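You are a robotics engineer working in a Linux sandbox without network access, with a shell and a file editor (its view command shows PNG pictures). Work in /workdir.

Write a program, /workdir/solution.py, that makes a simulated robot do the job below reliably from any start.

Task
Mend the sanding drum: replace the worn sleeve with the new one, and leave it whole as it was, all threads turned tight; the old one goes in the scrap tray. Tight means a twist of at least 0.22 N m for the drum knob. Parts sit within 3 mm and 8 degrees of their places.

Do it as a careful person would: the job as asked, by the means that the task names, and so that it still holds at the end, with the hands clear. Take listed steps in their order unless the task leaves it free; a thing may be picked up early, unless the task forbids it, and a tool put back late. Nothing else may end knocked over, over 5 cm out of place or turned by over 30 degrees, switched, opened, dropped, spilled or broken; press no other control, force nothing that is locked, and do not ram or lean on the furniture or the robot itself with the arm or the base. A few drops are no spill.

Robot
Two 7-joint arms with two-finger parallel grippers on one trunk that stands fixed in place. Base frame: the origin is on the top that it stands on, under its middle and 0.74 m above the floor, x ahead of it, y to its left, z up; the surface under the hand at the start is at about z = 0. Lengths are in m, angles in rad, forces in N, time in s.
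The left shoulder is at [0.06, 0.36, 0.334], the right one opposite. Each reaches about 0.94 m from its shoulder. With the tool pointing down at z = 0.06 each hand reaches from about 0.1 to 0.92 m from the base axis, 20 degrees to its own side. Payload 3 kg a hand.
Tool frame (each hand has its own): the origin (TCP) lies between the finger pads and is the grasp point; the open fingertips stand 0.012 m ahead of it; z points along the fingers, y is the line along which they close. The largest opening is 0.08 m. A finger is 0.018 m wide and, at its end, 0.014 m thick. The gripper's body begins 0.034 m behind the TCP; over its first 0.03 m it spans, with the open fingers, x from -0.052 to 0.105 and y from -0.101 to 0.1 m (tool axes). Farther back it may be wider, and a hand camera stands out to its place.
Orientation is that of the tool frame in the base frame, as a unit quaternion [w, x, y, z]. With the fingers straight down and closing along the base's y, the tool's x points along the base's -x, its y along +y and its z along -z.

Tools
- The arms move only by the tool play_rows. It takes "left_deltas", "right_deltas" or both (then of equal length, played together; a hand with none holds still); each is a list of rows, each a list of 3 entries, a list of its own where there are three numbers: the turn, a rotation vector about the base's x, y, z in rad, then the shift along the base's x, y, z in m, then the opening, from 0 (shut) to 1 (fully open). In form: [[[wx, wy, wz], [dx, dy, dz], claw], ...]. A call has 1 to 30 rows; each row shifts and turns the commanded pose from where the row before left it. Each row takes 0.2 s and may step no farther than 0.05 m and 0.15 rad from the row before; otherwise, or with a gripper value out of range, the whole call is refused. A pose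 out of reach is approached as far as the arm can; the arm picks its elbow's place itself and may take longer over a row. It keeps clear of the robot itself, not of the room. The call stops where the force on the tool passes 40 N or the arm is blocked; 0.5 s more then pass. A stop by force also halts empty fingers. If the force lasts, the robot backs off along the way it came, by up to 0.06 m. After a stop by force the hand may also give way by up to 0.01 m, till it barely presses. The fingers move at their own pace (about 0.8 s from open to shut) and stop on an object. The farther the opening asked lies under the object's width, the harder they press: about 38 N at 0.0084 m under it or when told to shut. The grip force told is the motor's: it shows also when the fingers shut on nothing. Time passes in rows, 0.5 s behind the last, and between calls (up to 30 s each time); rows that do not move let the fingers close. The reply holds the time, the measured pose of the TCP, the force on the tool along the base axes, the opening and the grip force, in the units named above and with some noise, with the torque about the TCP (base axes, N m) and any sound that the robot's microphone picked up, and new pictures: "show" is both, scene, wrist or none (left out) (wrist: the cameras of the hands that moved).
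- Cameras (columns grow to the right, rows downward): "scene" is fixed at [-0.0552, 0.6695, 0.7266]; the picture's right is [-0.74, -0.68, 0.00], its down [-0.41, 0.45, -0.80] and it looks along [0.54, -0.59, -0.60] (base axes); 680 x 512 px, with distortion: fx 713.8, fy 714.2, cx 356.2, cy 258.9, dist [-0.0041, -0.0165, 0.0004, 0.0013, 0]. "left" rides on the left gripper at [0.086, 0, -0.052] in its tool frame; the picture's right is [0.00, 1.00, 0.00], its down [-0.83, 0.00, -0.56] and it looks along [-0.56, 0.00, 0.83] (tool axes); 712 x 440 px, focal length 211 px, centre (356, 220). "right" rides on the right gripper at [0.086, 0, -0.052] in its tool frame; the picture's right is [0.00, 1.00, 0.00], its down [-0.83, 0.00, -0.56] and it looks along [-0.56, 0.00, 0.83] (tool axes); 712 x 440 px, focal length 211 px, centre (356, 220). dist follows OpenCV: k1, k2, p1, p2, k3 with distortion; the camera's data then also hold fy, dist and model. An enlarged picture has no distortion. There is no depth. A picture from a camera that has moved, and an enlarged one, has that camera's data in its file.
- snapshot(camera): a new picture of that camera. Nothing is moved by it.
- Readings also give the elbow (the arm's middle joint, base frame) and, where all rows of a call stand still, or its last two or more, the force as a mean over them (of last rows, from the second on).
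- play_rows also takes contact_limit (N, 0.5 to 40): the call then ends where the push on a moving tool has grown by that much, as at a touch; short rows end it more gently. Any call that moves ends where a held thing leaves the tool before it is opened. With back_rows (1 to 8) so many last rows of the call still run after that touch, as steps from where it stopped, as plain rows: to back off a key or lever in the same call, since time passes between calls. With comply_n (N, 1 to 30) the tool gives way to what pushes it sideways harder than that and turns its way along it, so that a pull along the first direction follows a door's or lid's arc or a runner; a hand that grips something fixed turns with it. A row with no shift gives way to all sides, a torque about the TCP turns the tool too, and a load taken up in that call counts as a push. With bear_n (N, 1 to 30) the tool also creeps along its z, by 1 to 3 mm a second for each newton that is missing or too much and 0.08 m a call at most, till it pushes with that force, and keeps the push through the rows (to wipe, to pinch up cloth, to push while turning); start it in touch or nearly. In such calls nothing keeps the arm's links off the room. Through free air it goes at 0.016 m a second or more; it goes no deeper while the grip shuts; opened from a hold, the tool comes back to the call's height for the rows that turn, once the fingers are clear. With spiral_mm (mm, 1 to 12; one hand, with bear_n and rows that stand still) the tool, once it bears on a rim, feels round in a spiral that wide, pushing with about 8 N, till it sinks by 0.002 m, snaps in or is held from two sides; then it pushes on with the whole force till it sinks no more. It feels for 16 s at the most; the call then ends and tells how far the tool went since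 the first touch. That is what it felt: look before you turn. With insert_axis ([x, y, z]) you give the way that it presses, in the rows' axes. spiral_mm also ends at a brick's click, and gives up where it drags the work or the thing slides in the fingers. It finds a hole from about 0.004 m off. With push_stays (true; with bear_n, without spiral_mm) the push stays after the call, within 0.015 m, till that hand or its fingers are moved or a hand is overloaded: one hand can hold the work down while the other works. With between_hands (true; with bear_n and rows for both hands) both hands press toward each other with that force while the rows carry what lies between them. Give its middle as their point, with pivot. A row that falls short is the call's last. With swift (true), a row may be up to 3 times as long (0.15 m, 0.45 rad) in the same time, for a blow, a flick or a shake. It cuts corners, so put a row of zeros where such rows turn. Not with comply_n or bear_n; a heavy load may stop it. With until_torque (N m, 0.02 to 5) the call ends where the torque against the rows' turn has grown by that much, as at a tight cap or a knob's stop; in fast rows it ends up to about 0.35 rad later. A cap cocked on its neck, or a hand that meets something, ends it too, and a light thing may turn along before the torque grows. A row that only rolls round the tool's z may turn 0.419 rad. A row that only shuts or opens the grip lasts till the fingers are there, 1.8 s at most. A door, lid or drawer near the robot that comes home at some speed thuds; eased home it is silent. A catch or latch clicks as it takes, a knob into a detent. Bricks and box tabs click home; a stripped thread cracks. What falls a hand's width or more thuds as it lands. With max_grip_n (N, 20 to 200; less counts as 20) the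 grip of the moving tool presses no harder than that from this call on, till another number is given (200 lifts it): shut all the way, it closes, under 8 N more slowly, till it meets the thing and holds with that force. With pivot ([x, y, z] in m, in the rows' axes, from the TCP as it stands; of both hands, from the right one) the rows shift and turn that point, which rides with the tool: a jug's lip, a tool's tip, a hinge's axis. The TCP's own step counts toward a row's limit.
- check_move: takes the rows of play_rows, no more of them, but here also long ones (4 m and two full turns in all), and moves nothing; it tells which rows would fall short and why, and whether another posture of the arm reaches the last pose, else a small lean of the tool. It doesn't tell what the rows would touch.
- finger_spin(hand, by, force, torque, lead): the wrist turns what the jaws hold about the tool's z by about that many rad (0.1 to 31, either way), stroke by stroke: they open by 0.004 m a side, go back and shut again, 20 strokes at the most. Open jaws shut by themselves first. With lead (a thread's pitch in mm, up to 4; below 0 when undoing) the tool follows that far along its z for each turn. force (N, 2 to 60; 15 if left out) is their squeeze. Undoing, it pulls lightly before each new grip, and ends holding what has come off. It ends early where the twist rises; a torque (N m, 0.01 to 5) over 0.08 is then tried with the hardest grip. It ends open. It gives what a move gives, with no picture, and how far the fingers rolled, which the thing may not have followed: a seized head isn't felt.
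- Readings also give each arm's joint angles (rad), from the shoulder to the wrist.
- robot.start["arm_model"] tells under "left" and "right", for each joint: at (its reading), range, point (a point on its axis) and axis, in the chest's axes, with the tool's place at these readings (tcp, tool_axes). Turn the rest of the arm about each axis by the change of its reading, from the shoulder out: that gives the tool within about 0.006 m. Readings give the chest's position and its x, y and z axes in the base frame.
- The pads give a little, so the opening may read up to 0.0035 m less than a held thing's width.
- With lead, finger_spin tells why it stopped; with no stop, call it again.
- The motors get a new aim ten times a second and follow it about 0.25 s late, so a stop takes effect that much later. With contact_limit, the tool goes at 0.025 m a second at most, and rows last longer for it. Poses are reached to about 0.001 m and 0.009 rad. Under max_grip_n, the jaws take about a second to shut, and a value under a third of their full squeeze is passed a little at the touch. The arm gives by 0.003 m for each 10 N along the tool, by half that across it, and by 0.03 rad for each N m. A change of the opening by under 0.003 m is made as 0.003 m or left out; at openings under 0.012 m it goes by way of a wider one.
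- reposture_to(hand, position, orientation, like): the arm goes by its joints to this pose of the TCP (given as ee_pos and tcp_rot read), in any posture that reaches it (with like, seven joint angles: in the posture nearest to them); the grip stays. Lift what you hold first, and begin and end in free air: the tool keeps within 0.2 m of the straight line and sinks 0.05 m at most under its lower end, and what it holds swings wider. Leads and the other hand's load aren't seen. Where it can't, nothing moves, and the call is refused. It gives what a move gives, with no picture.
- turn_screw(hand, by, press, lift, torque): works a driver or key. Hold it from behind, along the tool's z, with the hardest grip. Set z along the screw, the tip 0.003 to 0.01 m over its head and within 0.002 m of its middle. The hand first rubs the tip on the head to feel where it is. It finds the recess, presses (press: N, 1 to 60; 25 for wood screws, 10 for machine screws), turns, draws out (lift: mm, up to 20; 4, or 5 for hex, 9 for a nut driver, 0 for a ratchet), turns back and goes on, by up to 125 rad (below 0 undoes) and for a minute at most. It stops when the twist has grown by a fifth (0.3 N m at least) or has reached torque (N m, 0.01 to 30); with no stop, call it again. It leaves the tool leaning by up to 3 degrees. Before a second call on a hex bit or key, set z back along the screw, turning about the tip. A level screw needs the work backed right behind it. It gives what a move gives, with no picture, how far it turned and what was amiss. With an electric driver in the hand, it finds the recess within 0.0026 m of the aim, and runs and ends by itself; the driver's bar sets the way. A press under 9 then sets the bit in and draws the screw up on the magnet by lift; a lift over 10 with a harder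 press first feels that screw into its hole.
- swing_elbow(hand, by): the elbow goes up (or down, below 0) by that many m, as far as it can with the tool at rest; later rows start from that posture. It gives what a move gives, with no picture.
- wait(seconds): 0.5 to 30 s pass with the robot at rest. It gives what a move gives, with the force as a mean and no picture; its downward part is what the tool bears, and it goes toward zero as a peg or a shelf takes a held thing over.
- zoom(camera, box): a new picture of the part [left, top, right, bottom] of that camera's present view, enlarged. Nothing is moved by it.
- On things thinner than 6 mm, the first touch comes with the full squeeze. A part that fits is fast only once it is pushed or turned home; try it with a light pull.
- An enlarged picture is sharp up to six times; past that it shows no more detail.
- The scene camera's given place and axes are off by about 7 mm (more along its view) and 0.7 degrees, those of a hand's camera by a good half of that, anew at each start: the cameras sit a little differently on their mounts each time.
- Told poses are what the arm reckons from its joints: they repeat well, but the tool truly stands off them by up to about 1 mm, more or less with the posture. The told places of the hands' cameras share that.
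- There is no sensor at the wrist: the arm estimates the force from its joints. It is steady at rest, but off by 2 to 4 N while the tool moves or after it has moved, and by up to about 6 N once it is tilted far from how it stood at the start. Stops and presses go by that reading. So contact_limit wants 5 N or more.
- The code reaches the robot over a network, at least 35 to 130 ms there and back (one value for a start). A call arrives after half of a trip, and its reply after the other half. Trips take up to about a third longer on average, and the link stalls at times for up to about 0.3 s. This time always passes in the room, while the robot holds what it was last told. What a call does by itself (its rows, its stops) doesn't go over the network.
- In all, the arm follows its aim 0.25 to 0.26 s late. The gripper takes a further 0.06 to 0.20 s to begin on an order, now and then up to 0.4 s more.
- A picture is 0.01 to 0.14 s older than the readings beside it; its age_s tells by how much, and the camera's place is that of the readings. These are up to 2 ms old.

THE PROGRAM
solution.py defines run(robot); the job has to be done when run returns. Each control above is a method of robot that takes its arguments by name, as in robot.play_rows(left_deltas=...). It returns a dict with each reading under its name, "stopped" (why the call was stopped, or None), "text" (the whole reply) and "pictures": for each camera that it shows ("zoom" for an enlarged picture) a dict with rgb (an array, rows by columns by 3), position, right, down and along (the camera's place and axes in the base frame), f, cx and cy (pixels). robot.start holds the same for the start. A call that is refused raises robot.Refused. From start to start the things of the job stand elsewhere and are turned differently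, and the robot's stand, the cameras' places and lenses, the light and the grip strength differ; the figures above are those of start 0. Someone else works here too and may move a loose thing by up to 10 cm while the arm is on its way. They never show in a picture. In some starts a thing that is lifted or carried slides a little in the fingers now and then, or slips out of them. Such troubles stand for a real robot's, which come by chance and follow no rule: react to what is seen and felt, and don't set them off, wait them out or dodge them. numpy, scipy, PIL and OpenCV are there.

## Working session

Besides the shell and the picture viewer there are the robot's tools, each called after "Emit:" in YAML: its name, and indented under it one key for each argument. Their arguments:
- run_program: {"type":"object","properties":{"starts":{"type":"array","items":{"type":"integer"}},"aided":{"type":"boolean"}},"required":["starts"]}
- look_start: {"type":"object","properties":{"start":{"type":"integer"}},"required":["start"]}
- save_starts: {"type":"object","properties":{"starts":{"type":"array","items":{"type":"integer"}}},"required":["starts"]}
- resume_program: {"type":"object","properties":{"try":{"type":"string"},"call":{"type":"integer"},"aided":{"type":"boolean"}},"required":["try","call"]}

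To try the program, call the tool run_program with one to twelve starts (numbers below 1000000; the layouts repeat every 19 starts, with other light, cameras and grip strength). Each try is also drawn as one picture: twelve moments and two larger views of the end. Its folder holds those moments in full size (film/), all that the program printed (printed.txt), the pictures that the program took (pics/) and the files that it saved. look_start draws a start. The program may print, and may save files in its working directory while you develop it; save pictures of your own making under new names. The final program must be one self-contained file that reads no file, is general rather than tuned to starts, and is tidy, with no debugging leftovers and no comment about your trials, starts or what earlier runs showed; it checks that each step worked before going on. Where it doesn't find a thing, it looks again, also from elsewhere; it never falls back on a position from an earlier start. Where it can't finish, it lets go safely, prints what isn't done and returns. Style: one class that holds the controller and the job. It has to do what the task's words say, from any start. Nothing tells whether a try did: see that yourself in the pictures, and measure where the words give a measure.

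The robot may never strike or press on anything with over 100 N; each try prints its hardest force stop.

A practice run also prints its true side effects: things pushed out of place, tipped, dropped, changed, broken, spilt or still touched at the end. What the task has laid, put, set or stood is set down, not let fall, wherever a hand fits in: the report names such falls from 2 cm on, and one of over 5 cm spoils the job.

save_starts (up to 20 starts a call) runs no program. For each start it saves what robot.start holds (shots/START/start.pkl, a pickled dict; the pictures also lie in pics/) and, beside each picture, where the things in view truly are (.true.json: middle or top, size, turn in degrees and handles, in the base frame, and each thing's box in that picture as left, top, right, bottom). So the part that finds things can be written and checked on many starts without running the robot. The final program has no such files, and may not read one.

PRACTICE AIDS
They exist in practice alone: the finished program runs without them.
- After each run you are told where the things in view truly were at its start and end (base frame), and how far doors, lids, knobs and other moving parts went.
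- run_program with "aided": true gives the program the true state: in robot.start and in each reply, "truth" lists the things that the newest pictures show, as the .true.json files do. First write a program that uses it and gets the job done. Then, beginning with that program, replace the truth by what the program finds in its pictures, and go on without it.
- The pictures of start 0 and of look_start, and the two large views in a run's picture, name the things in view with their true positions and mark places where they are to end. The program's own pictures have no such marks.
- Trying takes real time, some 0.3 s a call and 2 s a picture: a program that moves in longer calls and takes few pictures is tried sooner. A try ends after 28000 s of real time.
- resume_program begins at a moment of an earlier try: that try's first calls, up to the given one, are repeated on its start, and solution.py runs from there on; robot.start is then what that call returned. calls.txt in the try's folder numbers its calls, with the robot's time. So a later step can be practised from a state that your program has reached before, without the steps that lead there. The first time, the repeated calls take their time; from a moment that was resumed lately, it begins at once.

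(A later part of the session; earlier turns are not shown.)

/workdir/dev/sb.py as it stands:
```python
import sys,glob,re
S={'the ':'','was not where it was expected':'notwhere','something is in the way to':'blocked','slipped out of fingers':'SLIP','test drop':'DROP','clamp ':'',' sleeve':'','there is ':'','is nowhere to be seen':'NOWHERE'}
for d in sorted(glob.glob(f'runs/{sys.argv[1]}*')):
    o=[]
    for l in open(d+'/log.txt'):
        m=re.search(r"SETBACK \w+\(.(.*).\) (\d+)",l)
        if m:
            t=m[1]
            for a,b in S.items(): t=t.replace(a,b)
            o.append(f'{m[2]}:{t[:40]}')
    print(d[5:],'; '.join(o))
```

```bash
cd /workdir; sed -n 800,1200p dev/main.py
```

```text
        closing = holds[:, 1, :3]
        on_lobes = np.cos(3 * np.arctan2(closing[:, 1], closing[:, 0])) ** 2 * (name == KNOB)
        return 8 * np.abs(closing[:, 2]) + 1.5 * on_lobes

    def spots(self, hand, place):
        """Points to set a part down on, and a price for each."""
        drum = self.fixtures[BASE][:3, 3]
        if place == DRUM:
            return self.parts[SPINDLE][None, :3, 3] * (X + Y), np.zeros(1)
        if place == TRAY:
            points = apply(self.fixtures[TRAY], grid((-0.025, 0, 0.025), (-0.012, 0, 0.012), [TRAY_FLOOR]))
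            prices = np.zeros(len(points))
        else:
            points = grid(np.arange(0.15, 0.56, 0.03), drum[1] + np.arange(-0.42, 0.43, 0.03), [0])
            reach = {side: np.linalg.norm(points[:, :2] - self.shoulder(side), axis=1) for side in SIDE}
            prices = 5 * np.linalg.norm(points - drum, axis=1) + 15 * np.maximum(points[:, 0] - 0.45, 0)
            prices += 15 * np.maximum(0.35 - np.minimum(*reach.values()), 0)
            prices += BARRED * (self.in_tray(points) | (reach[hand] < 0.34) | (reach[hand] > 0.72))
        room = self.gaps(hand, points + Z * 0.015).min(axis=0)
        prices += 3 * np.exp((0.03 - room) / 0.025) + BARRED * (room < 0.03)
        best = np.argsort(prices)[:12]
        return points[best], prices[best]

    def entry(self, name, place):
        """Height from which a part is lowered to its place."""
        return STUD_TOP + 0.008 + self.foot(name, np.eye(3)) - PARTS[name].seat if place == DRUM else 0.03

    def placement(self, hand, name, hold, goal, limit=BARRED):
        """The cheapest way to set down a part so held: at its goal, or else nearer upright on the table."""
        best = SimpleNamespace(cost=limit, place=None)
        upright = righting(DOWN @ hold[:3, 2]) @ DOWN @ hold[:3, :3]
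        for place in dict.fromkeys([goal, TABLE]):
            if place == DRUM and name != KNOB and hold[2, 2] > -0.8:
                continue
            spots, spot_prices = self.spots(hand, place)
            lies = np.unique(np.outer(PARTS[name].rests, [-1, 1])) if place != DRUM else [0]
            for lie in sorted(lies, key=abs):
                rotation = turn(Y * lie) @ upright
                ends = next(rest for rest, most in PARTS[name].rests if abs(lie) <= most)
                price = 10 * (place != goal) + 12 * ends * (place == TABLE) + 10 * abs(abs(lie) - ends)
                height = PARTS[name].seat if place == DRUM else self.foot(name, rotation)
                lowest = apply(frame(Z * height, rotation) @ np.linalg.inv(hold), HAND[:, :3])[:, 2] - HAND[:, 3]
                if price + spot_prices.min() < best.cost and lowest.min() + spots[0, 2] > 0:
                    poses = frame((spots + Z * height)[:, None], headings(16) @ rotation).reshape(-1, 4, 4)
                    costs = self.rate_descent(hand, poses @ np.linalg.inv(hold), max(HOVER, self.entry(name, place)))[0]
                    costs += price + np.repeat(spot_prices, 16)
                    if costs.min() < best.cost:
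                        best = SimpleNamespace(cost=costs.min(), place=place, pose=poses[costs.argmin()])
        return best

    def plan_carry(self, name, goal):
        """The hand and grasp that suit both taking the part and setting it down; None if there are none."""
        tools, holds = self.grasps(name, np.arange(-1, 1.01, 0.1))
        skew = np.pi - tilt(holds)
        least, plan = BARRED, None
        for hand in sorted(SIDE, key=lambda side: side != self.hand):
            costs = self.rate_descent(hand, tools, HOVER + 0.04 * self.seated(name))[0]
            costs += 1.5 * (skew > 0.05) + skew * (8 if name == DISC else 1) + self.unsteadiness(name, holds)
            costs += 0.6 * (hand != self.hand)
            tried = set()
            for index in np.argsort(costs):
                kind = tuple(holds[index, :3, 2].round(2))
                if costs[index] < least and kind not in tried:
                    tried.add(kind)
                    way = self.placement(hand, name, holds[index], goal, least - costs[index])
                    if way.place:
                        least, plan = costs[index] + way.cost, (hand, tools[index])
        return plan

    def plan_spin(self, way):
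        """The hand and grasp that leave the wrist most room to turn the knob that way."""
        tools, holds = self.grasps(KNOB, [0])
        options = []
        for hand in SIDE:
            costs, joints = self.rate_descent(hand, tools, HOVER)
            wrist = np.mean(self.arms[hand]['range'][6]) + 1.55 * way * SIDE[hand]
            costs += np.abs(joints[:, 6] - wrist) + 5 * np.maximum(joints[:, 3] - 2.7, 0) + 0.8 * (hand != self.hand)
            costs += 4 * self.unsteadiness(KNOB, holds)
            options.append((costs.min(), hand, tools[costs.argmin()]))
        cost, hand, grasp = min(options, key=first)
        if cost >= BARRED:
            raise RuntimeError('there is no way to reach the knob')
        return hand, grasp

    # ------------------------------------------------------------------ handling

    def take(self, name, hand, grasp):
        """Go down round the part, looking at it over and at the grasp, and shut the fingers."""
        self.use(hand)
        self.grip(OPENING)
        self.travel(raised(grasp, HOVER))
        for _ in range(2):
            before = self.parts[name].copy()
            after = self.see(name)
            swing = angles(after[:3, :3] @ before[:3, :3].T)[2]
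            if abs(swing) > 0.55:
                raise RuntimeError(f'the {name} has been turned')
            grasp = frame(after[:3, 3], turn(Z * swing)) @ frame(-before[:3, 3]) @ grasp
            above = raised(grasp, self.tool()[2, 3] - grasp[2, 3])
            if above[2, 3] - grasp[2, 3] > 0.02:
                self.move(above)
            self.settle(grasp, touch=7)
            if np.linalg.norm(self.tool()[:3, 3] - grasp[:3, 3]) > 0.004:
                raise self.failure(grasp, f'something is in the way to the {name}')
        self.grip(0, max_grip_n=PARTS[name].squeeze)
        if not 0.014 < self.width() < 0.048:
            self.grip(OPENING)
            raise self.failure(grasp, f'the fingers missed the {name}')
        self.held, self.hold, self.fallen = name, np.linalg.inv(self.tool()) @ self.parts.pop(name), None
        if name != KNOB and np.linalg.inv(self.hold)[2, 3] < 0:
            self.hold = self.hold @ frame(0 * Z, DOWN)

    def look_at_hold(self):
        """See how the part now sits in the fingers; tells whether it showed."""
        for shift, lean in ((0.003, 0.08), (0.008, 0.3)):
            pose = self.sight(self.held, self.tool() @ self.hold, shift, lean)
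            if pose is not None:
                self.hold = np.linalg.inv(self.tool()) @ pose
                return True
        return False

    def look_at_place(self, name, place):
        """See where the drum or the tray stands now."""
        if place == TRAY:
            for heading in (None, 0, 1.3, -1.3):
                self.go_look(self.fixtures[TRAY][:3, 3], [0.03, 0, 0.25], heading)
                if self.map_fixtures([self.picture()], [TRAY]):
                    return
            raise RuntimeError('the tray is not to be seen')
        if place == DRUM:
            top = DISC if name == KNOB else SPINDLE
            if top not in self.parts:
                self.search(top)
            self.go_look(self.parts[top][:3, 3] * (X + Y) + Z * STUD_TOP, [0.08, 0, 0.095])
            self.see(top)

    def lower(self, name, place, height):
        """Lower the held part by touch until its middle is at that height."""
        if place == DRUM:
            leeway = 0.01 if name == KNOB else 0.003
        else:
            leeway = min(0.004 + 0.002 * self.setbacks, 0.015)

        def short():
            return (self.tool() @ self.hold)[2, 3] - height

        def press(force, beyond):
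            return self.move(raised(self.tool(), -short() - beyond), touch=force)

        touched = press(9, 0.006) if place == DRUM else press(6, 0.018)
        if place == DRUM and touched and short() > leeway:
            self.play([(0 * Z, 0 * Z)] * 3, bear_n=10, spiral_mm=4, insert_axis=[0, 0, -1])
            touched = short() < leeway or press(12, 0.006)
        if not touched or short() > leeway + 0.003:
            raise self.failure(self.tool(), f'the {name} did not come to rest on the {place}')

    def release(self):
        """Open, go up and see where the part was left."""
        name, self.held = self.held, None
        self.parts[name] = self.tool() @ self.hold
        self.grip(OPENING)
        self.move(raised(self.tool(), HOVER))
        self.see(name)

    def put(self, goal):
        """Set the held part down at its goal, or on the table for a better grasp."""
        name = self.held
        way = self.placement(self.hand, name, self.hold, goal)
        if way.place in (DRUM, TRAY):
            self.look_at_place(name, way.place)
            way = self.placement(self.hand, name, self.hold, way.place)
        if way.place is None:
            raise RuntimeError(f'there is no way to set the {name} down')
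        above = raised(way.pose, self.entry(name, way.place))
        self.travel(above @ np.linalg.inv(self.hold))
        if not self.look_at_hold() and way.place == DRUM:
            return self.put(TABLE)
        now = self.tool() @ self.hold
        rotation = righting(now[:3, 2]) @ now[:3, :3] if tilt(above) < 0.01 else now[:3, :3]
        self.settle(frame(above[:3, 3], rotation) @ np.linalg.inv(self.hold))
        self.lower(name, way.place, way.pose[2, 3])
        self.release()
        self.setbacks += way.place != goal and tilt(self.parts[name]) > 1

    def spin_knob(self, way):
        """Take the knob and turn it a run of strokes on (1) or off (-1); tells why the run stopped."""
        self.take(KNOB, *self.plan_spin(way))
        if way < 0 and (self.tool() @ self.hold)[2, 3] > PARTS[KNOB].seat + 0.005:
            # At the thread's mouth the knob lets go to a light pull; turned back there, it drags the drum round.
            if not self.move(raised(self.tool(), 0.012), touch=6):
                return ''
        options = {'force': 15, 'torque': TIGHT} if way > 0 else {'force': 40}
        stopped = self.call('finger_spin', hand=self.hand, by=31 * way, lead=PITCH_MM * way, **options)['stopped'] or ''
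        if 'still held' not in stopped:
            self.release()
        return stopped

    # ------------------------------------------------------------------ the job

    def in_tray(self, points):
        local = np.abs(apply(np.linalg.inv(self.fixtures[TRAY]), points))
        return np.all(local[..., :2] < np.divide(FIXTURES[TRAY][:2], 2), axis=-1)

    def arrived(self, name, goal):
        pose = self.parts[name]
        if goal == DRUM:
            leeway = 0.016 if name == KNOB else 0.003
            return tilt(pose) < 0.1 and -0.003 < pose[2, 3] - PARTS[name].seat < leeway
        if goal == TRAY:
            return self.in_tray(apply(pose, self.rims(name) * 0.8)).all() and pose[2, 3] - self.foot(name, pose) < 0.01
        return not self.on_drum(pose)

    def survey(self, hand):
        """Map the table with this hand's camera, find the drum and calibrate the camera on it."""
        self.use(hand)
        views = []
        for y in (0.06, -0.05, -0.16):
            stray = self.random.normal(0, 0.01 * min(self.setbacks, 4), 3) * (X + Y)
            self.travel(frame([0.29, SIDE[hand] * y, 0.27] + stray, DOWN))
            views.append(self.picture())
        ahead = (np.abs(MAP[..., 0] - 0.3) < 0.2) & (np.abs(MAP[..., 1]) < 0.5)
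        tints = np.vstack([self.on_map(view, self.tint(view.rgb), 0)[ahead] for view in views])
        self.wood[hand] = np.nanmedian(tints, axis=0)
        self.map_fixtures(views)
        for name in (LEAFLET, BASE, TRAY):
            if name not in self.fixtures:
                raise RuntimeError(f'the {name} is not to be seen')
        for name in (KNOB, DISC, WORN, SPINDLE):
            self.parts[name] = raised(self.fixtures[BASE], PARTS[name].seat)
        self.search(KNOB)
        self.calibrate()
        return True

    def find(self, name):
        if name not in self.parts:
            self.search(name)
        return True

    def make_room(self, name):
        """For a part that can't be taken: move its nearest loose neighbour away, or look at it anew."""
        self.fallen = None
        middle = self.parts[name][:3, 3]
        gaps = {other: np.linalg.norm(pose[:3, 3] - middle) for other, pose in self.parts.items()
                if other != name and not self.on_drum(pose) and not self.in_tray(pose[:3, 3])}
        for other in sorted(gaps, key=gaps.get):
            plan = gaps[other] < 0.13 and self.plan_carry(other, TABLE)
            if plan:
                return self.take(other, *plan)
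        self.search(name)
        raise RuntimeError(f'there is no way to take the {name}')

    def bring(self, name, goal):
        """Do the next thing that gets the part to its goal; tells whether it is there."""
        if not self.held:
            self.find(name)
            if self.arrived(name, goal) and (goal == TABLE or name != self.fallen):
                return True
            if name == KNOB and self.arrived(KNOB, DRUM):
                self.spin_knob(-1)
            elif plan := self.plan_carry(name, goal):
                self.take(name, *plan)
            else:
                self.make_room(name)
        if self.held:
            self.put(goal if self.held == name else TABLE)
        return False

    def tighten(self):
        """Screw the knob on; it is done when it takes the full twist and sits down on the disc."""
        if not self.bring(KNOB, DRUM) or 'torque asked' not in self.spin_knob(1):
            return False
        if self.parts[KNOB][2, 3] - PARTS[KNOB].seat > 0.003:
            self.spin_knob(-1)
            raise RuntimeError('the knob went tight before it was down')
        return True

    def check_scrap(self):
        """See that the worn sleeve is still in the tray."""
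        if not self.held and WORN in self.parts:
            self.look_at_place(WORN, TRAY)
            self.go_look(self.parts[WORN][:3, 3], [0, 0, 0.14])
            self.see(WORN)
        return self.bring(WORN, TRAY)

    def clear_hands(self):
        """Set down what is still held and take the hand out of the way."""
        if self.held and self.setbacks < 3:
            self.put(TABLE)
        elif self.held:
            self.move(raised(self.tool(), -self.tool()[2, 3]), touch=6)
            self.release()
        self.rest()
        return True

    def persist(self, step):
        """Repeat a step until it tells that it is done; tells whether it got there."""
        self.setbacks, self.failed = 0, {hand: [] for hand in SIDE}
        for _ in range(ROUNDS):
            try:
                if step():
                    return True
            except (RuntimeError, self.robot.Refused) as error:
                self.setbacks += 1
                print('Setback:', error)
        return False

    def mend(self):
        steps = [
            ('survey the table with the left hand', partial(self.survey, 'left')),
            ('survey the table with the right hand', partial(self.survey, 'right')),
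            ('find the new sleeve', partial(self.find, NEW)),
            ('take off the knob', partial(self.bring, KNOB, TABLE)),
            ('take off the clamp disc', partial(self.bring, DISC, TABLE)),
            ('put the worn sleeve in the scrap tray', partial(self.bring, WORN, TRAY)),
            ('fit the new sleeve', partial(self.bring, NEW, DRUM)),
            ('fit the clamp disc', partial(self.bring, DISC, DRUM)),
            ('screw the knob tight', self.tighten),
            ('check the scrap tray', self.check_scrap),
        ]
        while steps and self.persist(steps[0][1]):
            steps.pop(0)
        undone = [title for title, _ in steps]
        if not self.persist(self.clear_hands):
            undone.append('take the hands clear')
        print('Not done: ' + '; '.join(undone) if undone else 'The drum is mended.')


def run(robot):
    DrumMender(robot).mend()
```

```bash
cd /workdir; cat dev/main.py dev/tail.py > solution.py; tail -2 solution.py
```

```text
    (Drop if DROPS else Dev)(robot).mend()
DROPS=True
```

Emit:
run_program:
  starts: [3013,3014,3015,3016,3018,3023]
  aided: true

```text
start 3013: the program ran to its end; ended at 848 s after 425 calls; force stops 0; side effects: none; picture: runs/033_start3013/film.png
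truly, at the start (base frame, m): sanding drum middle [0.369, -0.077, 0.075], turned -58.0 degrees; new sleeve middle [0.366, 0.093, 0.021], turned -157.0 degrees; clamp disc middle [0.369, -0.077, 0.132], turned -58.0 degrees; drum knob middle [0.369, -0.077, 0.154], turned -58.0 degrees; worn sleeve middle [0.369, -0.077, 0.09], turned -58.0 degrees; scrap tray top [0.296, -0.313, 0.004], turned 78.0 degrees; scrap tray middle [0.296, -0.313, 0.018], turned -102.0 degrees; leaflet middle [0.6, -0.007, 0.133], turned -90.0 degrees
truly, at the end (base frame, m): sanding drum middle [0.368, -0.077, 0.075], turned -58.0 degrees; new sleeve middle [0.366, 0.093, 0.021], turned -157.0 degrees; clamp disc middle [0.21, -0.077, 0.004], turned -22.0 degrees; drum knob middle [0.269, 0.076, 0.019], turned -98.0 degrees; worn sleeve middle [0.42, -0.215, 0.021], turned 90.0 degrees; scrap tray top [0.295, -0.313, 0.004], turned 78.0 degrees; scrap tray middle [0.295, -0.313, 0.018], turned -102.0 degrees
Not done: put the worn sleeve in the scrap tray; fit the new sleeve; fit the clamp disc; s

start 3014: the program ran to its end; ended at 959 s after 450 calls; force stops 0; side effects: none; picture: runs/033_start3014/film.png
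truly, at the start (base frame, m): sanding drum middle [0.235, 0.035, 0.075], turned -73.0 degrees; new sleeve middle [0.341, 0.091, 0.021], turned -127.0 degrees; clamp disc middle [0.235, 0.035, 0.132], turned -73.0 degrees; drum knob middle [0.235, 0.035, 0.154], turned -73.0 degrees; worn sleeve middle [0.235, 0.035, 0.09], turned -73.0 degrees; scrap tray top [0.333, -0.227, 0.004], turned 103.0 degrees; leaflet middle [0.535, 0.069, 0.133], turned -92.0 degrees; spares board middle [0.299, 0.284, 0.012], turned -96.0 degrees; scrap tray middle [0.333, -0.227, 0.018], turned -77.0 degrees
truly, at the end (base frame, m): sanding drum middle [0.234, 0.037, 0.075], turned -73.0 degrees; new sleeve middle [0.234, 0.036, 0.09], turned -148.0 degrees; clamp disc middle [0.234, 0.036, 0.132], turned 68.0 degrees; drum knob middle [0.234, 0.037, 0.154], turned 106.0 degrees; worn sleeve middle [0.332, -0.228, 0.042], turned -6.0 degrees; scrap tray top [0.333, -0.227, 0.004], turned 103.0 degrees; spares board middle [0.299, 0.284, 0.012], turned -96.0 degrees
The drum is mended.

start 3015: the program ran to its end; ended at 1058 s after 503 calls; force stops 0; side effects: none; picture: runs/033_start3015/film.png
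truly, at the start (base frame, m): sanding drum middle [0.301, 0.018, 0.075], turned -25.0 degrees; new sleeve middle [0.349, 0.24, 0.047], turned -120.0 degrees; clamp disc middle [0.301, 0.018, 0.132], turned -25.0 degrees; drum knob middle [0.301, 0.018, 0.154], turned -25.0 degrees; worn sleeve middle [0.301, 0.018, 0.09], turned -25.0 degrees; scrap tray top [0.309, -0.229, 0.004], turned 54.0 degrees; leaflet middle [0.568, 0.064, 0.133], turned -84.0 degrees; spares board middle [0.339, 0.286, 0.012], turned -98.0 degrees; scrap tray middle [0.309, -0.229, 0.018], turned -126.0 degrees
truly, at the end (base frame, m): sanding drum middle [0.295, 0.013, 0.075], turned -27.0 degrees; new sleeve middle [0.295, 0.012, 0.09], turned -141.0 degrees; clamp disc middle [0.295, 0.012, 0.132], turned 149.0 degrees; drum knob middle [0.295, 0.013, 0.154], turned 20.0 degrees; worn sleeve middle [0.308, -0.228, 0.042], turned -76.0 degrees; scrap tray top [0.309, -0.23, 0.004], turned 54.0 degrees; spares board middle [0.339, 0.286, 0.012], turned -98.0 degrees
The drum is mended.

start 3016: the program ran to its end; ended at 933 s after 425 calls; force stops 0; side effects: drum worn was dropped, not set down; picture: runs/033_start3016/film.png
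truly, at the start (base frame, m): sanding drum middle [0.328, -0.018, 0.075], turned -74.0 degrees; new sleeve middle [0.331, 0.235, 0.047], turned -171.0 degrees; clamp disc middle [0.328, -0.018, 0.132], turned -74.0 degrees; drum knob middle [0.328, -0.018, 0.154], turned -74.0 degrees; worn sleeve middle [0.328, -0.018, 0.09], turned -74.0 degrees; scrap tray top [0.341, -0.225, 0.004], turned 68.0 degrees; scrap tray middle [0.341, -0.225, 0.018], turned -112.0 degrees; leaflet middle [0.608, 0.035, 0.133], turned -87.0 degrees; spares board middle [0.343, 0.28, 0.012], turned -86.0 degrees
truly, at the end (base frame, m): sanding drum middle [0.329, -0.018, 0.075], turned -75.0 degrees; new sleeve middle [0.329, -0.018, 0.09], turned -43.0 degrees; clamp disc middle [0.329, -0.018, 0.132], turned 179.0 degrees; drum knob middle [0.329, -0.018, 0.154], turned 85.0 degrees; worn sleeve middle [0.341, -0.224, 0.042], turned -52.0 degrees; scrap tray top [0.341, -0.225, 0.004], turned 68.0 degrees; spares board middle [0.343, 0.28, 0.012], turned -86.0 degrees
The drum is mended.

start 3018: the program ran to its end; ended at 905 s after 444 calls; force stops 0; side effects: none; picture: runs/033_start3018/film.png
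truly, at the start (base frame, m): sanding drum middle [0.247, 0.098, 0.075], turned -116.0 degrees; new sleeve middle [0.334, 0.298, 0.047], turned -174.0 degrees; clamp disc middle [0.247, 0.098, 0.132], turned -116.0 degrees; drum knob middle [0.247, 0.098, 0.154], turned -116.0 degrees; worn sleeve middle [0.247, 0.098, 0.09], turned -116.0 degrees; scrap tray top [0.373, -0.211, 0.004], turned 81.0 degrees; leaflet middle [0.593, 0.181, 0.133], turned -76.0 degrees; spares board middle [0.327, 0.31, 0.012], turned -85.0 degrees; scrap tray middle [0.373, -0.211, 0.018], turned -99.0 degrees
truly, at the end (base frame, m): sanding drum middle [0.247, 0.096, 0.075], turned -116.0 degrees; new sleeve middle [0.247, 0.096, 0.09], turned -36.0 degrees; clamp disc middle [0.247, 0.095, 0.132], turned -129.0 degrees; drum knob middle [0.247, 0.096, 0.154], turned 69.0 degrees; worn sleeve middle [0.373, -0.212, 0.042], turned -151.0 degrees; scrap tray top [0.373, -0.211, 0.004], turned 81.0 degrees; spares board middle [0.327, 0.31, 0.012], turned -85.0 degrees
The drum is mended.

start 3023: the program ran to its end; ended at 984 s after 472 calls; force stops 0; side effects: drum worn was dropped, not set down; picture: runs/033_start3023/film.png
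truly, at the start (base frame, m): sanding drum middle [0.261, -0.011, 0.075], turned -113.0 degrees; new sleeve middle [0.427, 0.171, 0.021], turned -87.0 degrees; clamp disc middle [0.261, -0.011, 0.132], turned -113.0 degrees; drum knob middle [0.261, -0.011, 0.154], turned -113.0 degrees; worn sleeve middle [0.261, -0.011, 0.09], turned -113.0 degrees; scrap tray top [0.319, -0.254, 0.004], turned 97.0 degrees; leaflet middle [0.551, -0.088, 0.133], turned -88.0 degrees; scrap tray middle [0.319, -0.254, 0.018], turned -83.0 degrees; spares board middle [0.276, 0.224, 0.012], turned -83.0 degrees
truly, at the end (base frame, m): sanding drum middle [0.262, -0.013, 0.075], turned -114.0 degrees; new sleeve middle [0.262, -0.013, 0.09], turned -50.0 degrees; clamp disc middle [0.262, -0.012, 0.132], turned 160.0 degrees; drum knob middle [0.262, -0.013, 0.154], turned -103.0 degrees; worn sleeve middle [0.321, -0.256, 0.042], turned -135.0 degrees; scrap tray top [0.319, -0.254, 0.004], turned 97.0 degrees
The drum is mended.
```

```bash
cd /workdir; python3 dev/sb.py 033; cat dev/ctx.sh
```

```text
033_start3013 0:DROP worn; 1:DROP worn; 2:worn notwhere; 3:worn notwhere; 4:worn notwhere; 5:tray is not to be seen; 6:tray is not to be seen; 7:tray is not to be seen; 8:tray is not to be seen; 9:tray is not to be seen; 10:tray is not to be seen; 11:tray is not to be seen; 12:tray is not to be seen; 13:tray is not to be seen; 14:tray is not to be seen; 15:tray is not to be seen
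033_start3014 0:DROP worn; 1:DROP new; 2:DROP knob
033_start3015 0:DROP worn; 1:DROP new; 2:DROP disc; 3:DROP knob; 4:DROP knob
033_start3016 0:DROP knob; 1:DROP worn; 2:DROP worn; 3:new notwhere; 4:DROP disc
033_start3018 0:DROP knob; 1:DROP new; 2:new notwhere; 3:DROP knob
033_start3023 0:DROP worn; 1:DROP new; 2:DROP new; 3:DROP knob
#!/bin/bash
# ctx.sh dir [nth setback] [before] [after]
f=runs/$1/log.txt; n=$(grep -n -E "SETBACK" $f | sed -n "${2:-1}p" | cut -d: -f1)
a=$((n-${3:-8})); [ $a -lt 1 ] && a=1
sed -n "$a,$((n+${4:-4}))p" $f | grep -v settled | sed 's/ F \[[^]]*\]//; s/  c play_r/ p/; s/  c repost/ R/; s/contact_limit/cl/' | cut -c1-${5:-230}
```

```bash
cd /workdir; dev/ctx.sh 033_start3013 2 10 150 200 | grep -v '^[0-9]* [pR] ' | head -90
```

```text
437 sight 42 worn sleeve  1 0.83  ([0.3673, -0.077, 0.0902], 0.2) d [ 0.1 -0.3  0.2] err [-0.7 -0.  -0.2] truetilt 0
439  p l {'max_grip_n': 20} [0.3677, -0.0768, 0.1206] w 0.042 q [0.94, 0.31, 0.01, 2.28, -0.01, 0.56, -2.17] 
441  p l  [0.3677, -0.0765, 0.2537] w 0.042 q [0.92, 0.05, 0.04, 2.22, -0.01, 0.88, -2.18] 
443  R l  [0.3448, -0.1991, 0.2533] w 0.042 q [1.03, 0.33, 0.06, 1.82, 0.06, 1.03, -2.07] 
444  R l  [0.3162, -0.3201, 0.2532] w 0.042 q [1.12, 0.7, 0.06, 1.24, 0.15, 1.28, -2.01] 
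444 DROP worn sleeve [ 0.316 -0.32   0.253]
446  p l  [0.3179, -0.3203, 0.2532] w 0.054 q [1.12, 0.7, 0.06, 1.23, 0.15, 1.29, -2.02] ['heard: thud']
447  p l  [0.3178, -0.3203, 0.2532] w 0.058 q [1.12, 0.7, 0.06, 1.23, 0.15, 1.29, -2.02] 
447 SETBACK RuntimeError('test drop worn sleeve') 1
449  R l  [0.344, -0.3061, 0.2601] w 0.058 q [1.19, 0.62, -0.03, 1.36, 0.02, 1.16, -1.46] 
450  p l  [0.3436, -0.3045, 0.2602] w 0.058 q [1.19, 0.61, -0.03, 1.37, 0.02, 1.16, -1.46] 
450 map [('scrap tray', [0.292, -0.312], 80)] missed ['drum base', 'spares board']
450 sight 43 worn sleeve  11 0.46 FAIL ([0.2563, -0.3338, 0.0326], 80.5) d [ 0.6 -1.1 -9.4] err [-5.9 -1.3  9.3] truetilt 58
450 sight 44 worn sleeve  11 0.43 FAIL ([-0.0096, 0.0238, 0.0229], 89.9) d [ -9.    0.7 -19.1] err [ -58.9 -443.7   18.7] truetilt 58
450 sight 45 worn sleeve  11 0.39 FAIL ([-0.0947, -0.5259, 0.0332], 89.8) d [-48.6  -7.3  -8.8] err [-405.8   -9.     8.1] truetilt 58
450 sight 46 worn sleeve  30 0.87  ([0.2608, -0.3313, 0.0432], 57.8) d [ 2.1  0.1 -4. ] err [-0.6 -1.2 -1.2] truetilt 58
450 sight 47 worn sleeve  30 0.52 FAIL ([0.0099, 0.0283, 0.063], 34.6) d [ 2.5 10.8 15.8] err [ -39.7 -437.9  -21.3] truetilt 58
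450 sight 48 worn sleeve  30 0.52 FAIL ([-0.0385, -0.4975, 0.0453], 25.8) d [-1.4 16.2 -1.9] err [-343.    -5.7   -4. ] truetilt 58
490  p l  [0.298, -0.3237, 0.2289] w 0.058 q [1.1, 0.68, 0.12, 1.34, 0.14, 1.17, -1.81] 
490 sight 49 worn sleeve  1 0.87  ([0.2612, -0.3315, 0.0435], 58.0) d [ 0.3 -0.2  0.3] err [-1.  -0.7 -1.4] truetilt 58
490 TAKE worn sleeve left [ 0.287 -0.333  0.032] lean 0.5 yaw 3.1
492  p l  [0.2981, -0.3237, 0.2292] w 0.058 q [1.1, 0.68, 0.12, 1.34, 0.14, 1.17, -1.81] 
493  p l  [0.2873, -0.3325, 0.1476] w 0.058 q [0.99, 0.96, 0.26, 1.09, 0.24, 1.34, -2.1] 
494  p l  [0.2878, -0.3336, 0.0913] w 0.058 q [0.99, 1.06, 0.26, 1.07, 0.22, 1.27, -2.13] 
494 sight 50 worn sleeve  1 0.78  ([0.2612, -0.3322, 0.0433], 57.8) d [ 0.  -0.7 -0.3] err [-1.3  0.2 -0.7] truetilt 58
496  p l  [0.2872, -0.3329, 0.0912] w 0.058 q [0.99, 1.05, 0.26, 1.08, 0.23, 1.26, -2.14] 
499  p l {'cl': 7} [0.2872, -0.3331, 0.0315] w 0.058 q [1.0, 1.18, 0.26, 1.01, 0.21, 1.22, -2.15] 
499 sight 51 worn sleeve  1 0.44 FAIL ([0.2499, -0.3324, 0.0485], 64.7) d [-11.3  -0.2   5.2] err [-13.7   1.    0. ] truetilt 58
502  p l  [0.2868, -0.3325, 0.1194] w 0.058 q [1.0, 1.0, 0.25, 1.09, 0.24, 1.31, -2.12] 
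505  R l  [0.3241, -0.3205, 0.1848] w 0.058 q [1.0, 0.86, 0.16, 1.16, 0.29, 1.32, -0.45] 
508  R l  [0.3585, -0.314, 0.2512] w 0.058 q [1.05, 0.76, 0.01, 1.16, 0.39, 1.34, 1.21] 
509  p l  [0.3586, -0.3139, 0.2511] w 0.058 q [1.05, 0.76, 0.01, 1.16, 0.39, 1.34, 1.21] 
509 map [('drum base', [0.368, -0.076], 119)] missed ['scrap tray', 'spares board']
509 sight 52 worn sleeve  11 0.45 FAIL ([0.2629, -0.332, 0.0424], 4.3) d [0.5 2.9 0.4] err [-0.6 -0.2 -0.7] truetilt 58
509 sight 53 worn sleeve  11 0.60 FAIL ([0.3491, -0.0802, 0.0288], 66.8) d [-12.1   9.3 -13.2] err [-142.6  220.6  -46.3] truetilt 58
509 sight 54 worn sleeve  11 0.25 FAIL ([0.4512, -0.1669, 0.0361], 10.7) d [14.9 16.8 -5.9] err [-210.1  110.4  -82.3] truetilt 58
509 sight 55 worn sleeve  30 0.83  ([0.2614, -0.3322, 0.0427], 59.1) d [-1.6  2.6 -4.5] err [ 0.8 -0.  -0.4] truetilt 58
509 sight 56 worn sleeve  30 0.59 FAIL ([0.3496, -0.0815, 0.0487], 50.3) d [-10.6  12.3   1.5] err [-135.   219.2  -64.6] truetilt 58
509 sight 57 worn sleeve  30 0.31 FAIL ([0.4545, -0.1827, 0.0494], 55.0) d [20.5  3.5  2.2] err [-204.1   94.3  -94.1] truetilt 58
548  R l  [0.2973, -0.3202, 0.2285] w 0.058 q [1.14, 0.64, 0.07, 1.41, 0.18, 1.1, -1.7] 
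549  p l  [0.2967, -0.3197, 0.2297] w 0.058 q [1.14, 0.64, 0.07, 1.42, 0.18, 1.1, -1.69] 
549 sight 58 worn sleeve  1 0.87  ([0.261, -0.3316, 0.0432], 57.9) d [-0.5  0.6  0.5] err [-1.  -0.7 -1. ] truetilt 58
549 SETBACK RuntimeError('the worn sleeve was not where it was expected') 2
549 TAKE worn sleeve left [ 0.287 -0.333  0.032] lean 0.5 yaw 3.1
552  p l  [0.2967, -0.3196, 0.2296] w 0.058 q [1.14, 0.64, 0.07, 1.41, 0.18, 1.1, -1.69] 
553  R l  [0.2872, -0.3326, 0.147] w 0.058 q [1.11, 0.95, 0.05, 1.08, 0.41, 1.37, -2.18] 
554  p l  [0.2871, -0.333, 0.091] w 0.058 q [1.11, 1.04, 0.06, 1.07, 0.4, 1.3, -2.2] 
554 sight 59 worn sleeve  1 0.81  ([0.2614, -0.3322, 0.0433], 57.8) d [ 0.4 -0.6  0.1] err [-1.1  0.2 -0.8] truetilt 58
556  p l  [0.2877, -0.3334, 0.0912] w 0.058 q [1.11, 1.04, 0.06, 1.06, 0.4, 1.3, -2.2] 
559  p l {'cl': 7} [0.2878, -0.3337, 0.0316] w 0.058 q [1.1, 1.15, 0.08, 1.02, 0.39, 1.23, -2.22] 
559 sight 60 worn sleeve  1 0.44 FAIL ([0.2518, -0.332, 0.0484], 59.7) d [-9.6  0.1  5.1] err [-12.    0.5  -0.8] truetilt 58
562  p l  [0.2877, -0.3338, 0.1197] w 0.058 q [1.11, 0.98, 0.06, 1.09, 0.4, 1.31, -2.19] 
567  R l  [0.359, -0.3144, 0.2514] w 0.058 q [1.07, 0.76, -0.01, 1.15, 0.41, 1.35, 1.2] 
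568  p l  [0.3589, -0.3144, 0.2511] w 0.058 q [1.07, 0.76, -0.01, 1.15, 0.41, 1.35, 1.2] 
568 map [('drum base', [0.368, -0.076], 119)] missed ['scrap tray', 'spares board']
568 sight 61 worn sleeve  11 0.67  ([0.2592, -0.3505, -0.0024], 102.3) d [ -2.6 -15.2 -44.4] err [-10.5 -17.1  43.8] truetilt 58
568 sight 62 worn sleeve  11 0.59 FAIL ([0.3541, -0.0847, 0.0248], 113.1) d [ -4.6   8.9 -17.2] err [-147.   215.3  -43.9] truetilt 58
568 sight 63 worn sleeve  11 0.30 FAIL ([0.4505, -0.1567, 0.0277], 101.2) d [ 13.3  27.8 -14.3] err [-214.7  120.9  -75.8] truetilt 58
568 sight 64 worn sleeve  30 0.82  ([0.2616, -0.3323, 0.0429], 59.1) d [-0.9  2.9 -4.3] err [ 0.8 -0.1 -0.6] truetilt 58
568 sight 65 worn sleeve  30 0.61  ([0.344, -0.0798, 0.0432], 50.3) d [-13.7  18.1  -4. ] err [-132.1  222.7  -57.5] truetilt 58
568 sight 66 worn sleeve  30 0.41 FAIL ([0.4302, -0.176, 0.044], 53.7) d [-4.6 11.1 -3.2] err [-185.7  107.5  -81.2] truetilt 58
604  R l  [0.343, -0.2618, 0.2] w 0.058 q [1.0, 0.53, 0.03, 1.73, 0.75, 0.92, 1.26] 
605  p l  [0.3428, -0.262, 0.2] w 0.058 q [1.0, 0.53, 0.03, 1.73, 0.75, 0.92, 1.26] 
605 sight 67 worn sleeve  1 0.80  ([0.2611, -0.3325, 0.043], 59.1) d [-0.5 -0.2  0.2] err [ 1.4  0.2 -0.3] truetilt 58
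605 SETBACK RuntimeError('the worn sleeve was not where it was expected') 3
605 TAKE worn sleeve left [ 0.288 -0.334  0.032] lean 0.5 yaw 3.1
607  p l  [0.3428, -0.262, 0.2] w 0.058 q [1.0, 0.53, 0.03, 1.73, 0.75, 0.92, 1.26] 
613  R l  [0.2877, -0.3332, 0.1201] w 0.058 q [1.11, 1.0, 0.05, 1.07, 0.41, 1.34, -2.19] 
614  p l  [0.2876, -0.3345, 0.0921] w 0.058 q [1.11, 1.04, 0.06, 1.07, 0.41, 1.29, -2.21] 
614 sight 68 worn sleeve  1 0.79  ([0.2612, -0.332, 0.0432], 57.9) d [0.1 0.4 0.1] err [-1.3  0.1 -0.6] truetilt 58
615  p l  [0.2874, -0.3327, 0.0921] w 0.058 q [1.11, 1.04, 0.06, 1.06, 0.4, 1.3, -2.2] 
618  p l {'cl': 7} [0.288, -0.3329, 0.0316] w 0.058 q [1.1, 1.16, 0.08, 1.01, 0.4, 1.24, -2.22] 
619  p l {'cl': 7} [0.2876, -0.3338, 0.033] w 0.058 q [1.1, 1.15, 0.08, 1.02, 0.4, 1.23, -2.23] 
620  p l {'cl': 7} [0.2872, -0.3322, 0.0316] w 0.058 q [1.11, 1.16, 0.08, 1.01, 0.39, 1.25, -2.22] 
621  p l {'cl': 7} [0.2881, -0.3336, 0.0323] w 0.058 q [1.1, 1.15, 0.08, 1.02, 0.39, 1.23, -2.22] 
621 sight 69 worn sleeve  1 0.43 FAIL ([0.2574, -0.3324, 0.0451], 63.6) d [-3.8 -0.4  1.9] err [-5.5  0.7 -0.5] truetilt 58
623  p l  [0.2875, -0.3339, 0.1196] w 0.058 q [1.11, 0.99, 0.05, 1.08, 0.41, 1.32, -2.2] 
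628  R l  [0.3592, -0.3143, 0.2513] w 0.058 q [1.07, 0.76, -0.02, 1.15, 0.4, 1.36, 1.21] 
629  p l  [0.3593, -0.3141, 0.2509] w 0.058 q [1.06, 0.76, -0.01, 1.16, 0.41, 1.35, 1.2] 
629 map [('drum base', [0.364, -0.072], 125)] missed ['scrap tray', 'spares board']
629 sight 70 worn sleeve  11 0.58 FAIL ([0.2592, -0.3471, 0.0116], 77.1) d [ -3.4 -12.3 -30.4] err [ -5.9 -13.8  30.6] truetilt 58
629 sight 71 worn sleeve  11 0.42 FAIL ([0.3689, -0.0738, 0.0337], 22.3) d [-2.6  4.7 -8.3] err [-159.5  221.6  -60.1] truetilt 58
629 sight 72 worn sleeve  11 0.28 FAIL ([0.4425, -0.1784, 0.0535], 17.4) d [ 6.6  5.  11.5] err [-192.3  101.3  -95.2] truetilt 58
629 sight 73 worn sleeve  30 0.83  ([0.2613, -0.3321, 0.0429], 59.2) d [-2.   2.5 -4.3] err [ 1.   0.  -0.5] truetilt 58
629 sight 74 worn sleeve  30 0.56 FAIL ([0.3559, -0.0568, 0.0276], 50.3) d [-14.4  26.1 -19.6] err [-154.4  241.4  -51.3] truetilt 58
629 sight 75 worn sleeve  30 0.42 FAIL ([0.4291, -0.1757, 0.0433], 54.0) d [-4.4 10.3 -3.9] err [-185.   107.5  -81.1] truetilt 58
668  R l  [0.2975, -0.3197, 0.2536] w 0.058 q [1.14, 0.62, 0.07, 1.39, 0.17, 1.15, -1.69] 
670  p l  [0.2964, -0.3203, 0.2287] w 0.058 q [1.13, 0.64, 0.08, 1.41, 0.17, 1.1, -1.69] 
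670 sight 76 worn sleeve  1 0.88  ([0.2609, -0.3313, 0.0432], 57.9) d [-0.5  0.8  0.4] err [-1.1 -1.  -1. ] truetilt 58
670 SETBACK RuntimeError('the worn sleeve was not where it was expected') 4
```

View /workdir/runs/033_start3013/film.png

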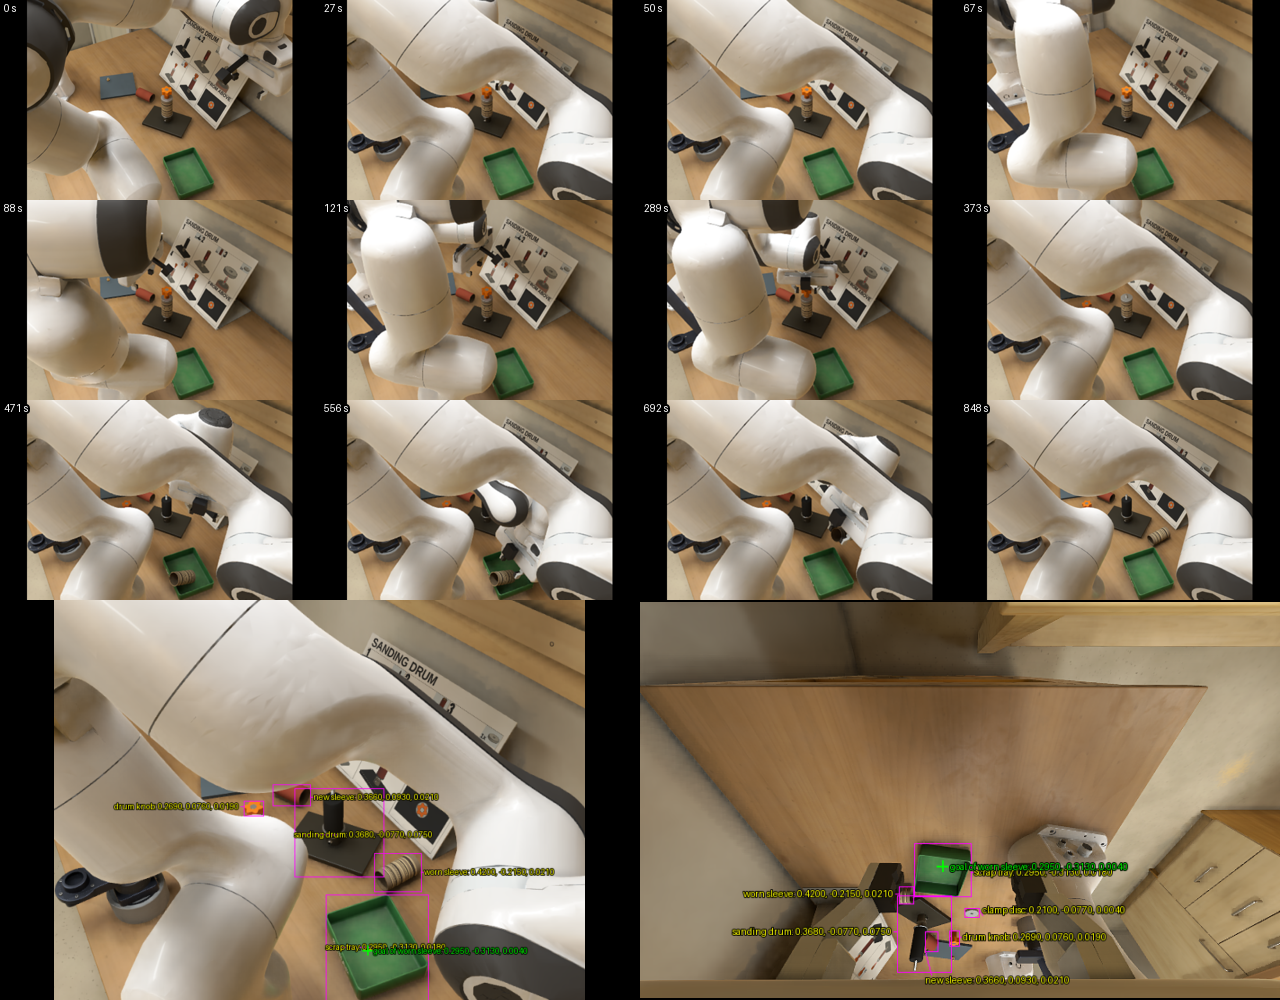

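```bash
cd /workdir; dev/ctx.sh 033_start3013 5 0 70 220 | head -90; ls runs/033_start3013/pics | tail -30
```

```text
670 SETBACK RuntimeError('the worn sleeve was not where it was expected') 4
670 TAKE worn sleeve left [ 0.235 -0.33   0.065] lean 0.5 yaw 3.1
671  p l  [0.2962, -0.3203, 0.2287] w 0.058 q [1.13, 0.64, 0.08, 1.42, 0.17, 1.1, -1.69] 
671 REFUSED reposture_to it found no way there; nothing moved {'hand': 'left', 'position': [0.23462426198980157, -0.33010424169808394, 0.12469644020269426], 'orientation': [-0.005722354323033359, 0.9686532134581489, -0.0
672  p l  [0.3069, -0.3201, 0.2162] w 0.058 q [1.1, 0.69, 0.09, 1.36, 0.19, 1.14, -1.76] 
673  p l  [0.3152, -0.3219, 0.2027] w 0.058 q [1.07, 0.74, 0.11, 1.31, 0.2, 1.17, -1.82] 
674  p l  [0.3183, -0.3228, 0.1901] w 0.058 q [1.08, 0.79, 0.09, 1.24, 0.24, 1.22, -1.89] 
675  p l  [0.3144, -0.3234, 0.1756] w 0.058 q [1.06, 0.82, 0.11, 1.24, 0.26, 1.22, -1.95] 
676  p l  [0.3024, -0.3249, 0.1638] w 0.058 q [1.05, 0.85, 0.14, 1.22, 0.26, 1.25, -2.0] 
677  p l  [0.2848, -0.327, 0.1506] w 0.058 q [1.05, 0.88, 0.16, 1.21, 0.27, 1.25, -2.03] 
678  p l  [0.2601, -0.3284, 0.1377] w 0.058 q [1.05, 0.88, 0.2, 1.26, 0.29, 1.22, -2.07] 
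679  p l  [0.2356, -0.3307, 0.1245] w 0.058 q [0.84, 0.97, 0.56, 1.27, 0.01, 1.19, -1.97] 
680  p l  [0.2344, -0.33, 0.1243] w 0.058 q [0.81, 0.97, 0.59, 1.3, -0.02, 1.16, -1.95] 
680 sight 77 worn sleeve  1 0.79  ([0.2617, -0.3321, 0.0434], 58.7) d [ 0.8 -0.8  0.2] err [-0.9  0.1 -1.1] truetilt 58
681  p l  [0.2353, -0.3308, 0.1244] w 0.058 q [0.82, 0.98, 0.59, 1.28, -0.02, 1.18, -1.96] 
685  p l {'cl': 7} [0.2353, -0.3305, 0.0652] w 0.058 q [0.84, 1.08, 0.57, 1.25, -0.04, 1.11, -1.98] 
685 sight 78 worn sleeve  1 0.83  ([0.2614, -0.3326, 0.0434], 58.0) d [-0.3 -0.5  0.1] err [-1.2  0.6 -1. ] truetilt 58
686  p l {'cl': 7} [0.2348, -0.3312, 0.0641] w 0.058 q [0.84, 1.08, 0.57, 1.25, -0.04, 1.11, -1.98] 
686  p l {'cl': 7} [0.2357, -0.3317, 0.0651] w 0.058 q [0.84, 1.08, 0.56, 1.25, -0.05, 1.1, -1.97] 
688  p l {'max_grip_n': 20} [0.2358, -0.3318, 0.0652] w 0.0412 q [0.84, 1.08, 0.56, 1.25, -0.05, 1.1, -1.97] 
690  p l  [0.2352, -0.3315, 0.1202] w 0.0412 q [0.81, 0.99, 0.6, 1.28, -0.04, 1.17, -1.95] 
691  R l  [0.2811, -0.3201, 0.1622] w 0.0412 q [0.9, 0.9, 0.4, 1.2, 0.1, 1.3, -2.0] 
692  R l  [0.3204, -0.3157, 0.2018] w 0.0412 q [0.97, 0.88, 0.22, 1.08, 0.2, 1.42, -2.07] 
693  R l  [0.3619, -0.3148, 0.2413] w 0.0412 q [1.03, 0.91, 0.04, 0.91, 0.3, 1.54, -2.16] 
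694  p l  [0.3617, -0.315, 0.2426] w 0.0412 q [1.03, 0.91, 0.05, 0.9, 0.3, 1.54, -2.16] 
694 map [] missed ['scrap tray']
700  R l  [0.3686, -0.2917, 0.239] w 0.0412 q [1.09, 0.66, -0.01, 1.35, 0.22, 1.19, 1.25] 
701  p l  [0.3687, -0.2917, 0.2387] w 0.0412 q [1.09, 0.66, -0.01, 1.34, 0.22, 1.2, 1.26] 
701 map [] missed ['scrap tray']
702  p l  [0.3603, -0.2723, 0.2392] w 0.0412 q [1.12, 0.55, -0.04, 1.53, 0.25, 1.07, 1.47] 
702 map [] missed ['scrap tray']
705  p l  [0.3712, -0.3115, 0.2392] w 0.0412 q [1.07, 0.78, 0.04, 1.14, 0.16, 1.32, 1.06] 
705 map [] missed ['scrap tray']
705 SETBACK RuntimeError('the tray is not to be seen') 5
706  p l  [0.3678, -0.2908, 0.2395] w 0.0412 q [1.08, 0.65, 0.0, 1.35, 0.21, 1.19, 1.27] 
706 map [] missed ['scrap tray']
708  p l  [0.3684, -0.2915, 0.2393] w 0.0412 q [1.08, 0.66, 0.0, 1.35, 0.21, 1.19, 1.27] 
708 map [] missed ['scrap tray']
710  p l  [0.3613, -0.273, 0.2387] w 0.0412 q [1.1, 0.56, -0.03, 1.52, 0.25, 1.07, 1.47] 
710 map [] missed ['scrap tray']
712  p l  [0.3712, -0.3114, 0.2392] w 0.0412 q [1.06, 0.78, 0.05, 1.13, 0.15, 1.33, 1.08] 
712 map [] missed ['scrap tray']
712 SETBACK RuntimeError('the tray is not to be seen') 6
713  p l  [0.3713, -0.3104, 0.2395] w 0.0412 q [1.06, 0.78, 0.05, 1.14, 0.15, 1.32, 1.08] 
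713 map [] missed ['scrap tray']
714  p l  [0.3709, -0.3123, 0.2389] w 0.0412 q [1.06, 0.78, 0.05, 1.13, 0.15, 1.32, 1.05] 
714 map [] missed ['scrap tray']
717  p l  [0.3605, -0.2733, 0.2384] w 0.0412 q [1.1, 0.56, -0.02, 1.53, 0.24, 1.07, 1.48] 
717 map [] missed ['scrap tray']
722  R l  [0.3263, -0.2511, 0.2423] w 0.0412 q [1.1, 0.36, 0.01, 1.89, 0.51, 0.72, -1.33] 
723  p l  [0.3261, -0.2513, 0.2414] w 0.0412 q [1.1, 0.36, 0.01, 1.89, 0.5, 0.73, -1.33] 
723 map [] missed ['scrap tray']
723 SETBACK RuntimeError('the tray is not to be seen') 7
724  p l  [0.3414, -0.2624, 0.2417] w 0.0412 q [1.02, 0.45, 0.05, 1.73, 0.48, 0.91, -1.57] 
724 map [] missed ['scrap tray']
729  R l  [0.3715, -0.3117, 0.2381] w 0.0412 q [1.1, 0.78, -0.01, 1.12, 0.19, 1.33, 1.03] 
730  p l  [0.3708, -0.312, 0.2403] w 0.0412 q [1.1, 0.78, -0.01, 1.12, 0.19, 1.33, 1.03] 
730 map [] missed ['scrap tray']
732  R l  [0.3484, -0.2564, 0.2392] w 0.0412 q [1.08, 0.46, 0.01, 1.69, 0.23, 0.94, 1.73] 
733  p l  [0.3487, -0.2563, 0.2387] w 0.0412 q [1.09, 0.46, 0.01, 1.69, 0.23, 0.95, 1.74] 
733 map [] missed ['scrap tray']
735  p l  [0.3673, -0.2916, 0.2388] w 0.0412 q [1.02, 0.65, 0.09, 1.36, 0.15, 1.18, 1.3] 
735 map [] missed ['scrap tray']
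735 SETBACK RuntimeError('the tray is not to be seen') 8
737  p l  [0.368, -0.2906, 0.2396] w 0.0412 q [1.02, 0.65, 0.09, 1.36, 0.16, 1.17, 1.3] 
737 map [] missed ['scrap tray']
738  p l  [0.3709, -0.3114, 0.2391] w 0.0412 q [1.01, 0.78, 0.13, 1.13, 0.1, 1.33, 1.08] 
738 map [] missed ['scrap tray']
741  p l  [0.3611, -0.2733, 0.2399] w 0.0412 q [1.03, 0.56, 0.06, 1.52, 0.19, 1.06, 1.5] 
415_left.json
415_left.png
417_left.json
417_left.png
420_left.json
420_left.png
423_left.json
423_left.png
426_left.json
426_left.png
428_left.json
428_left.png
431_left.json
431_left.png
433_left.json
433_left.png
436_left.json
436_left.png
438_left.json
438_left.png
442_left.json
442_left.png
444_left.json
444_left.png
447_left.json
447_left.png
451_zoom.json
451_zoom.png
458_zoom.json
458_zoom.png
```

```bash
cd /workdir/runs/033_start3013/pics; python3 -c "
import cv2,numpy as np
a=[cv2.imread(f'{n}_left.png') for n in (415,417,420,423)]
cv2.imwrite('/tmp/m.png',np.vstack([np.hstack(a[:2]),np.hstack(a[2:])]))"
```

```text
(no output)
```

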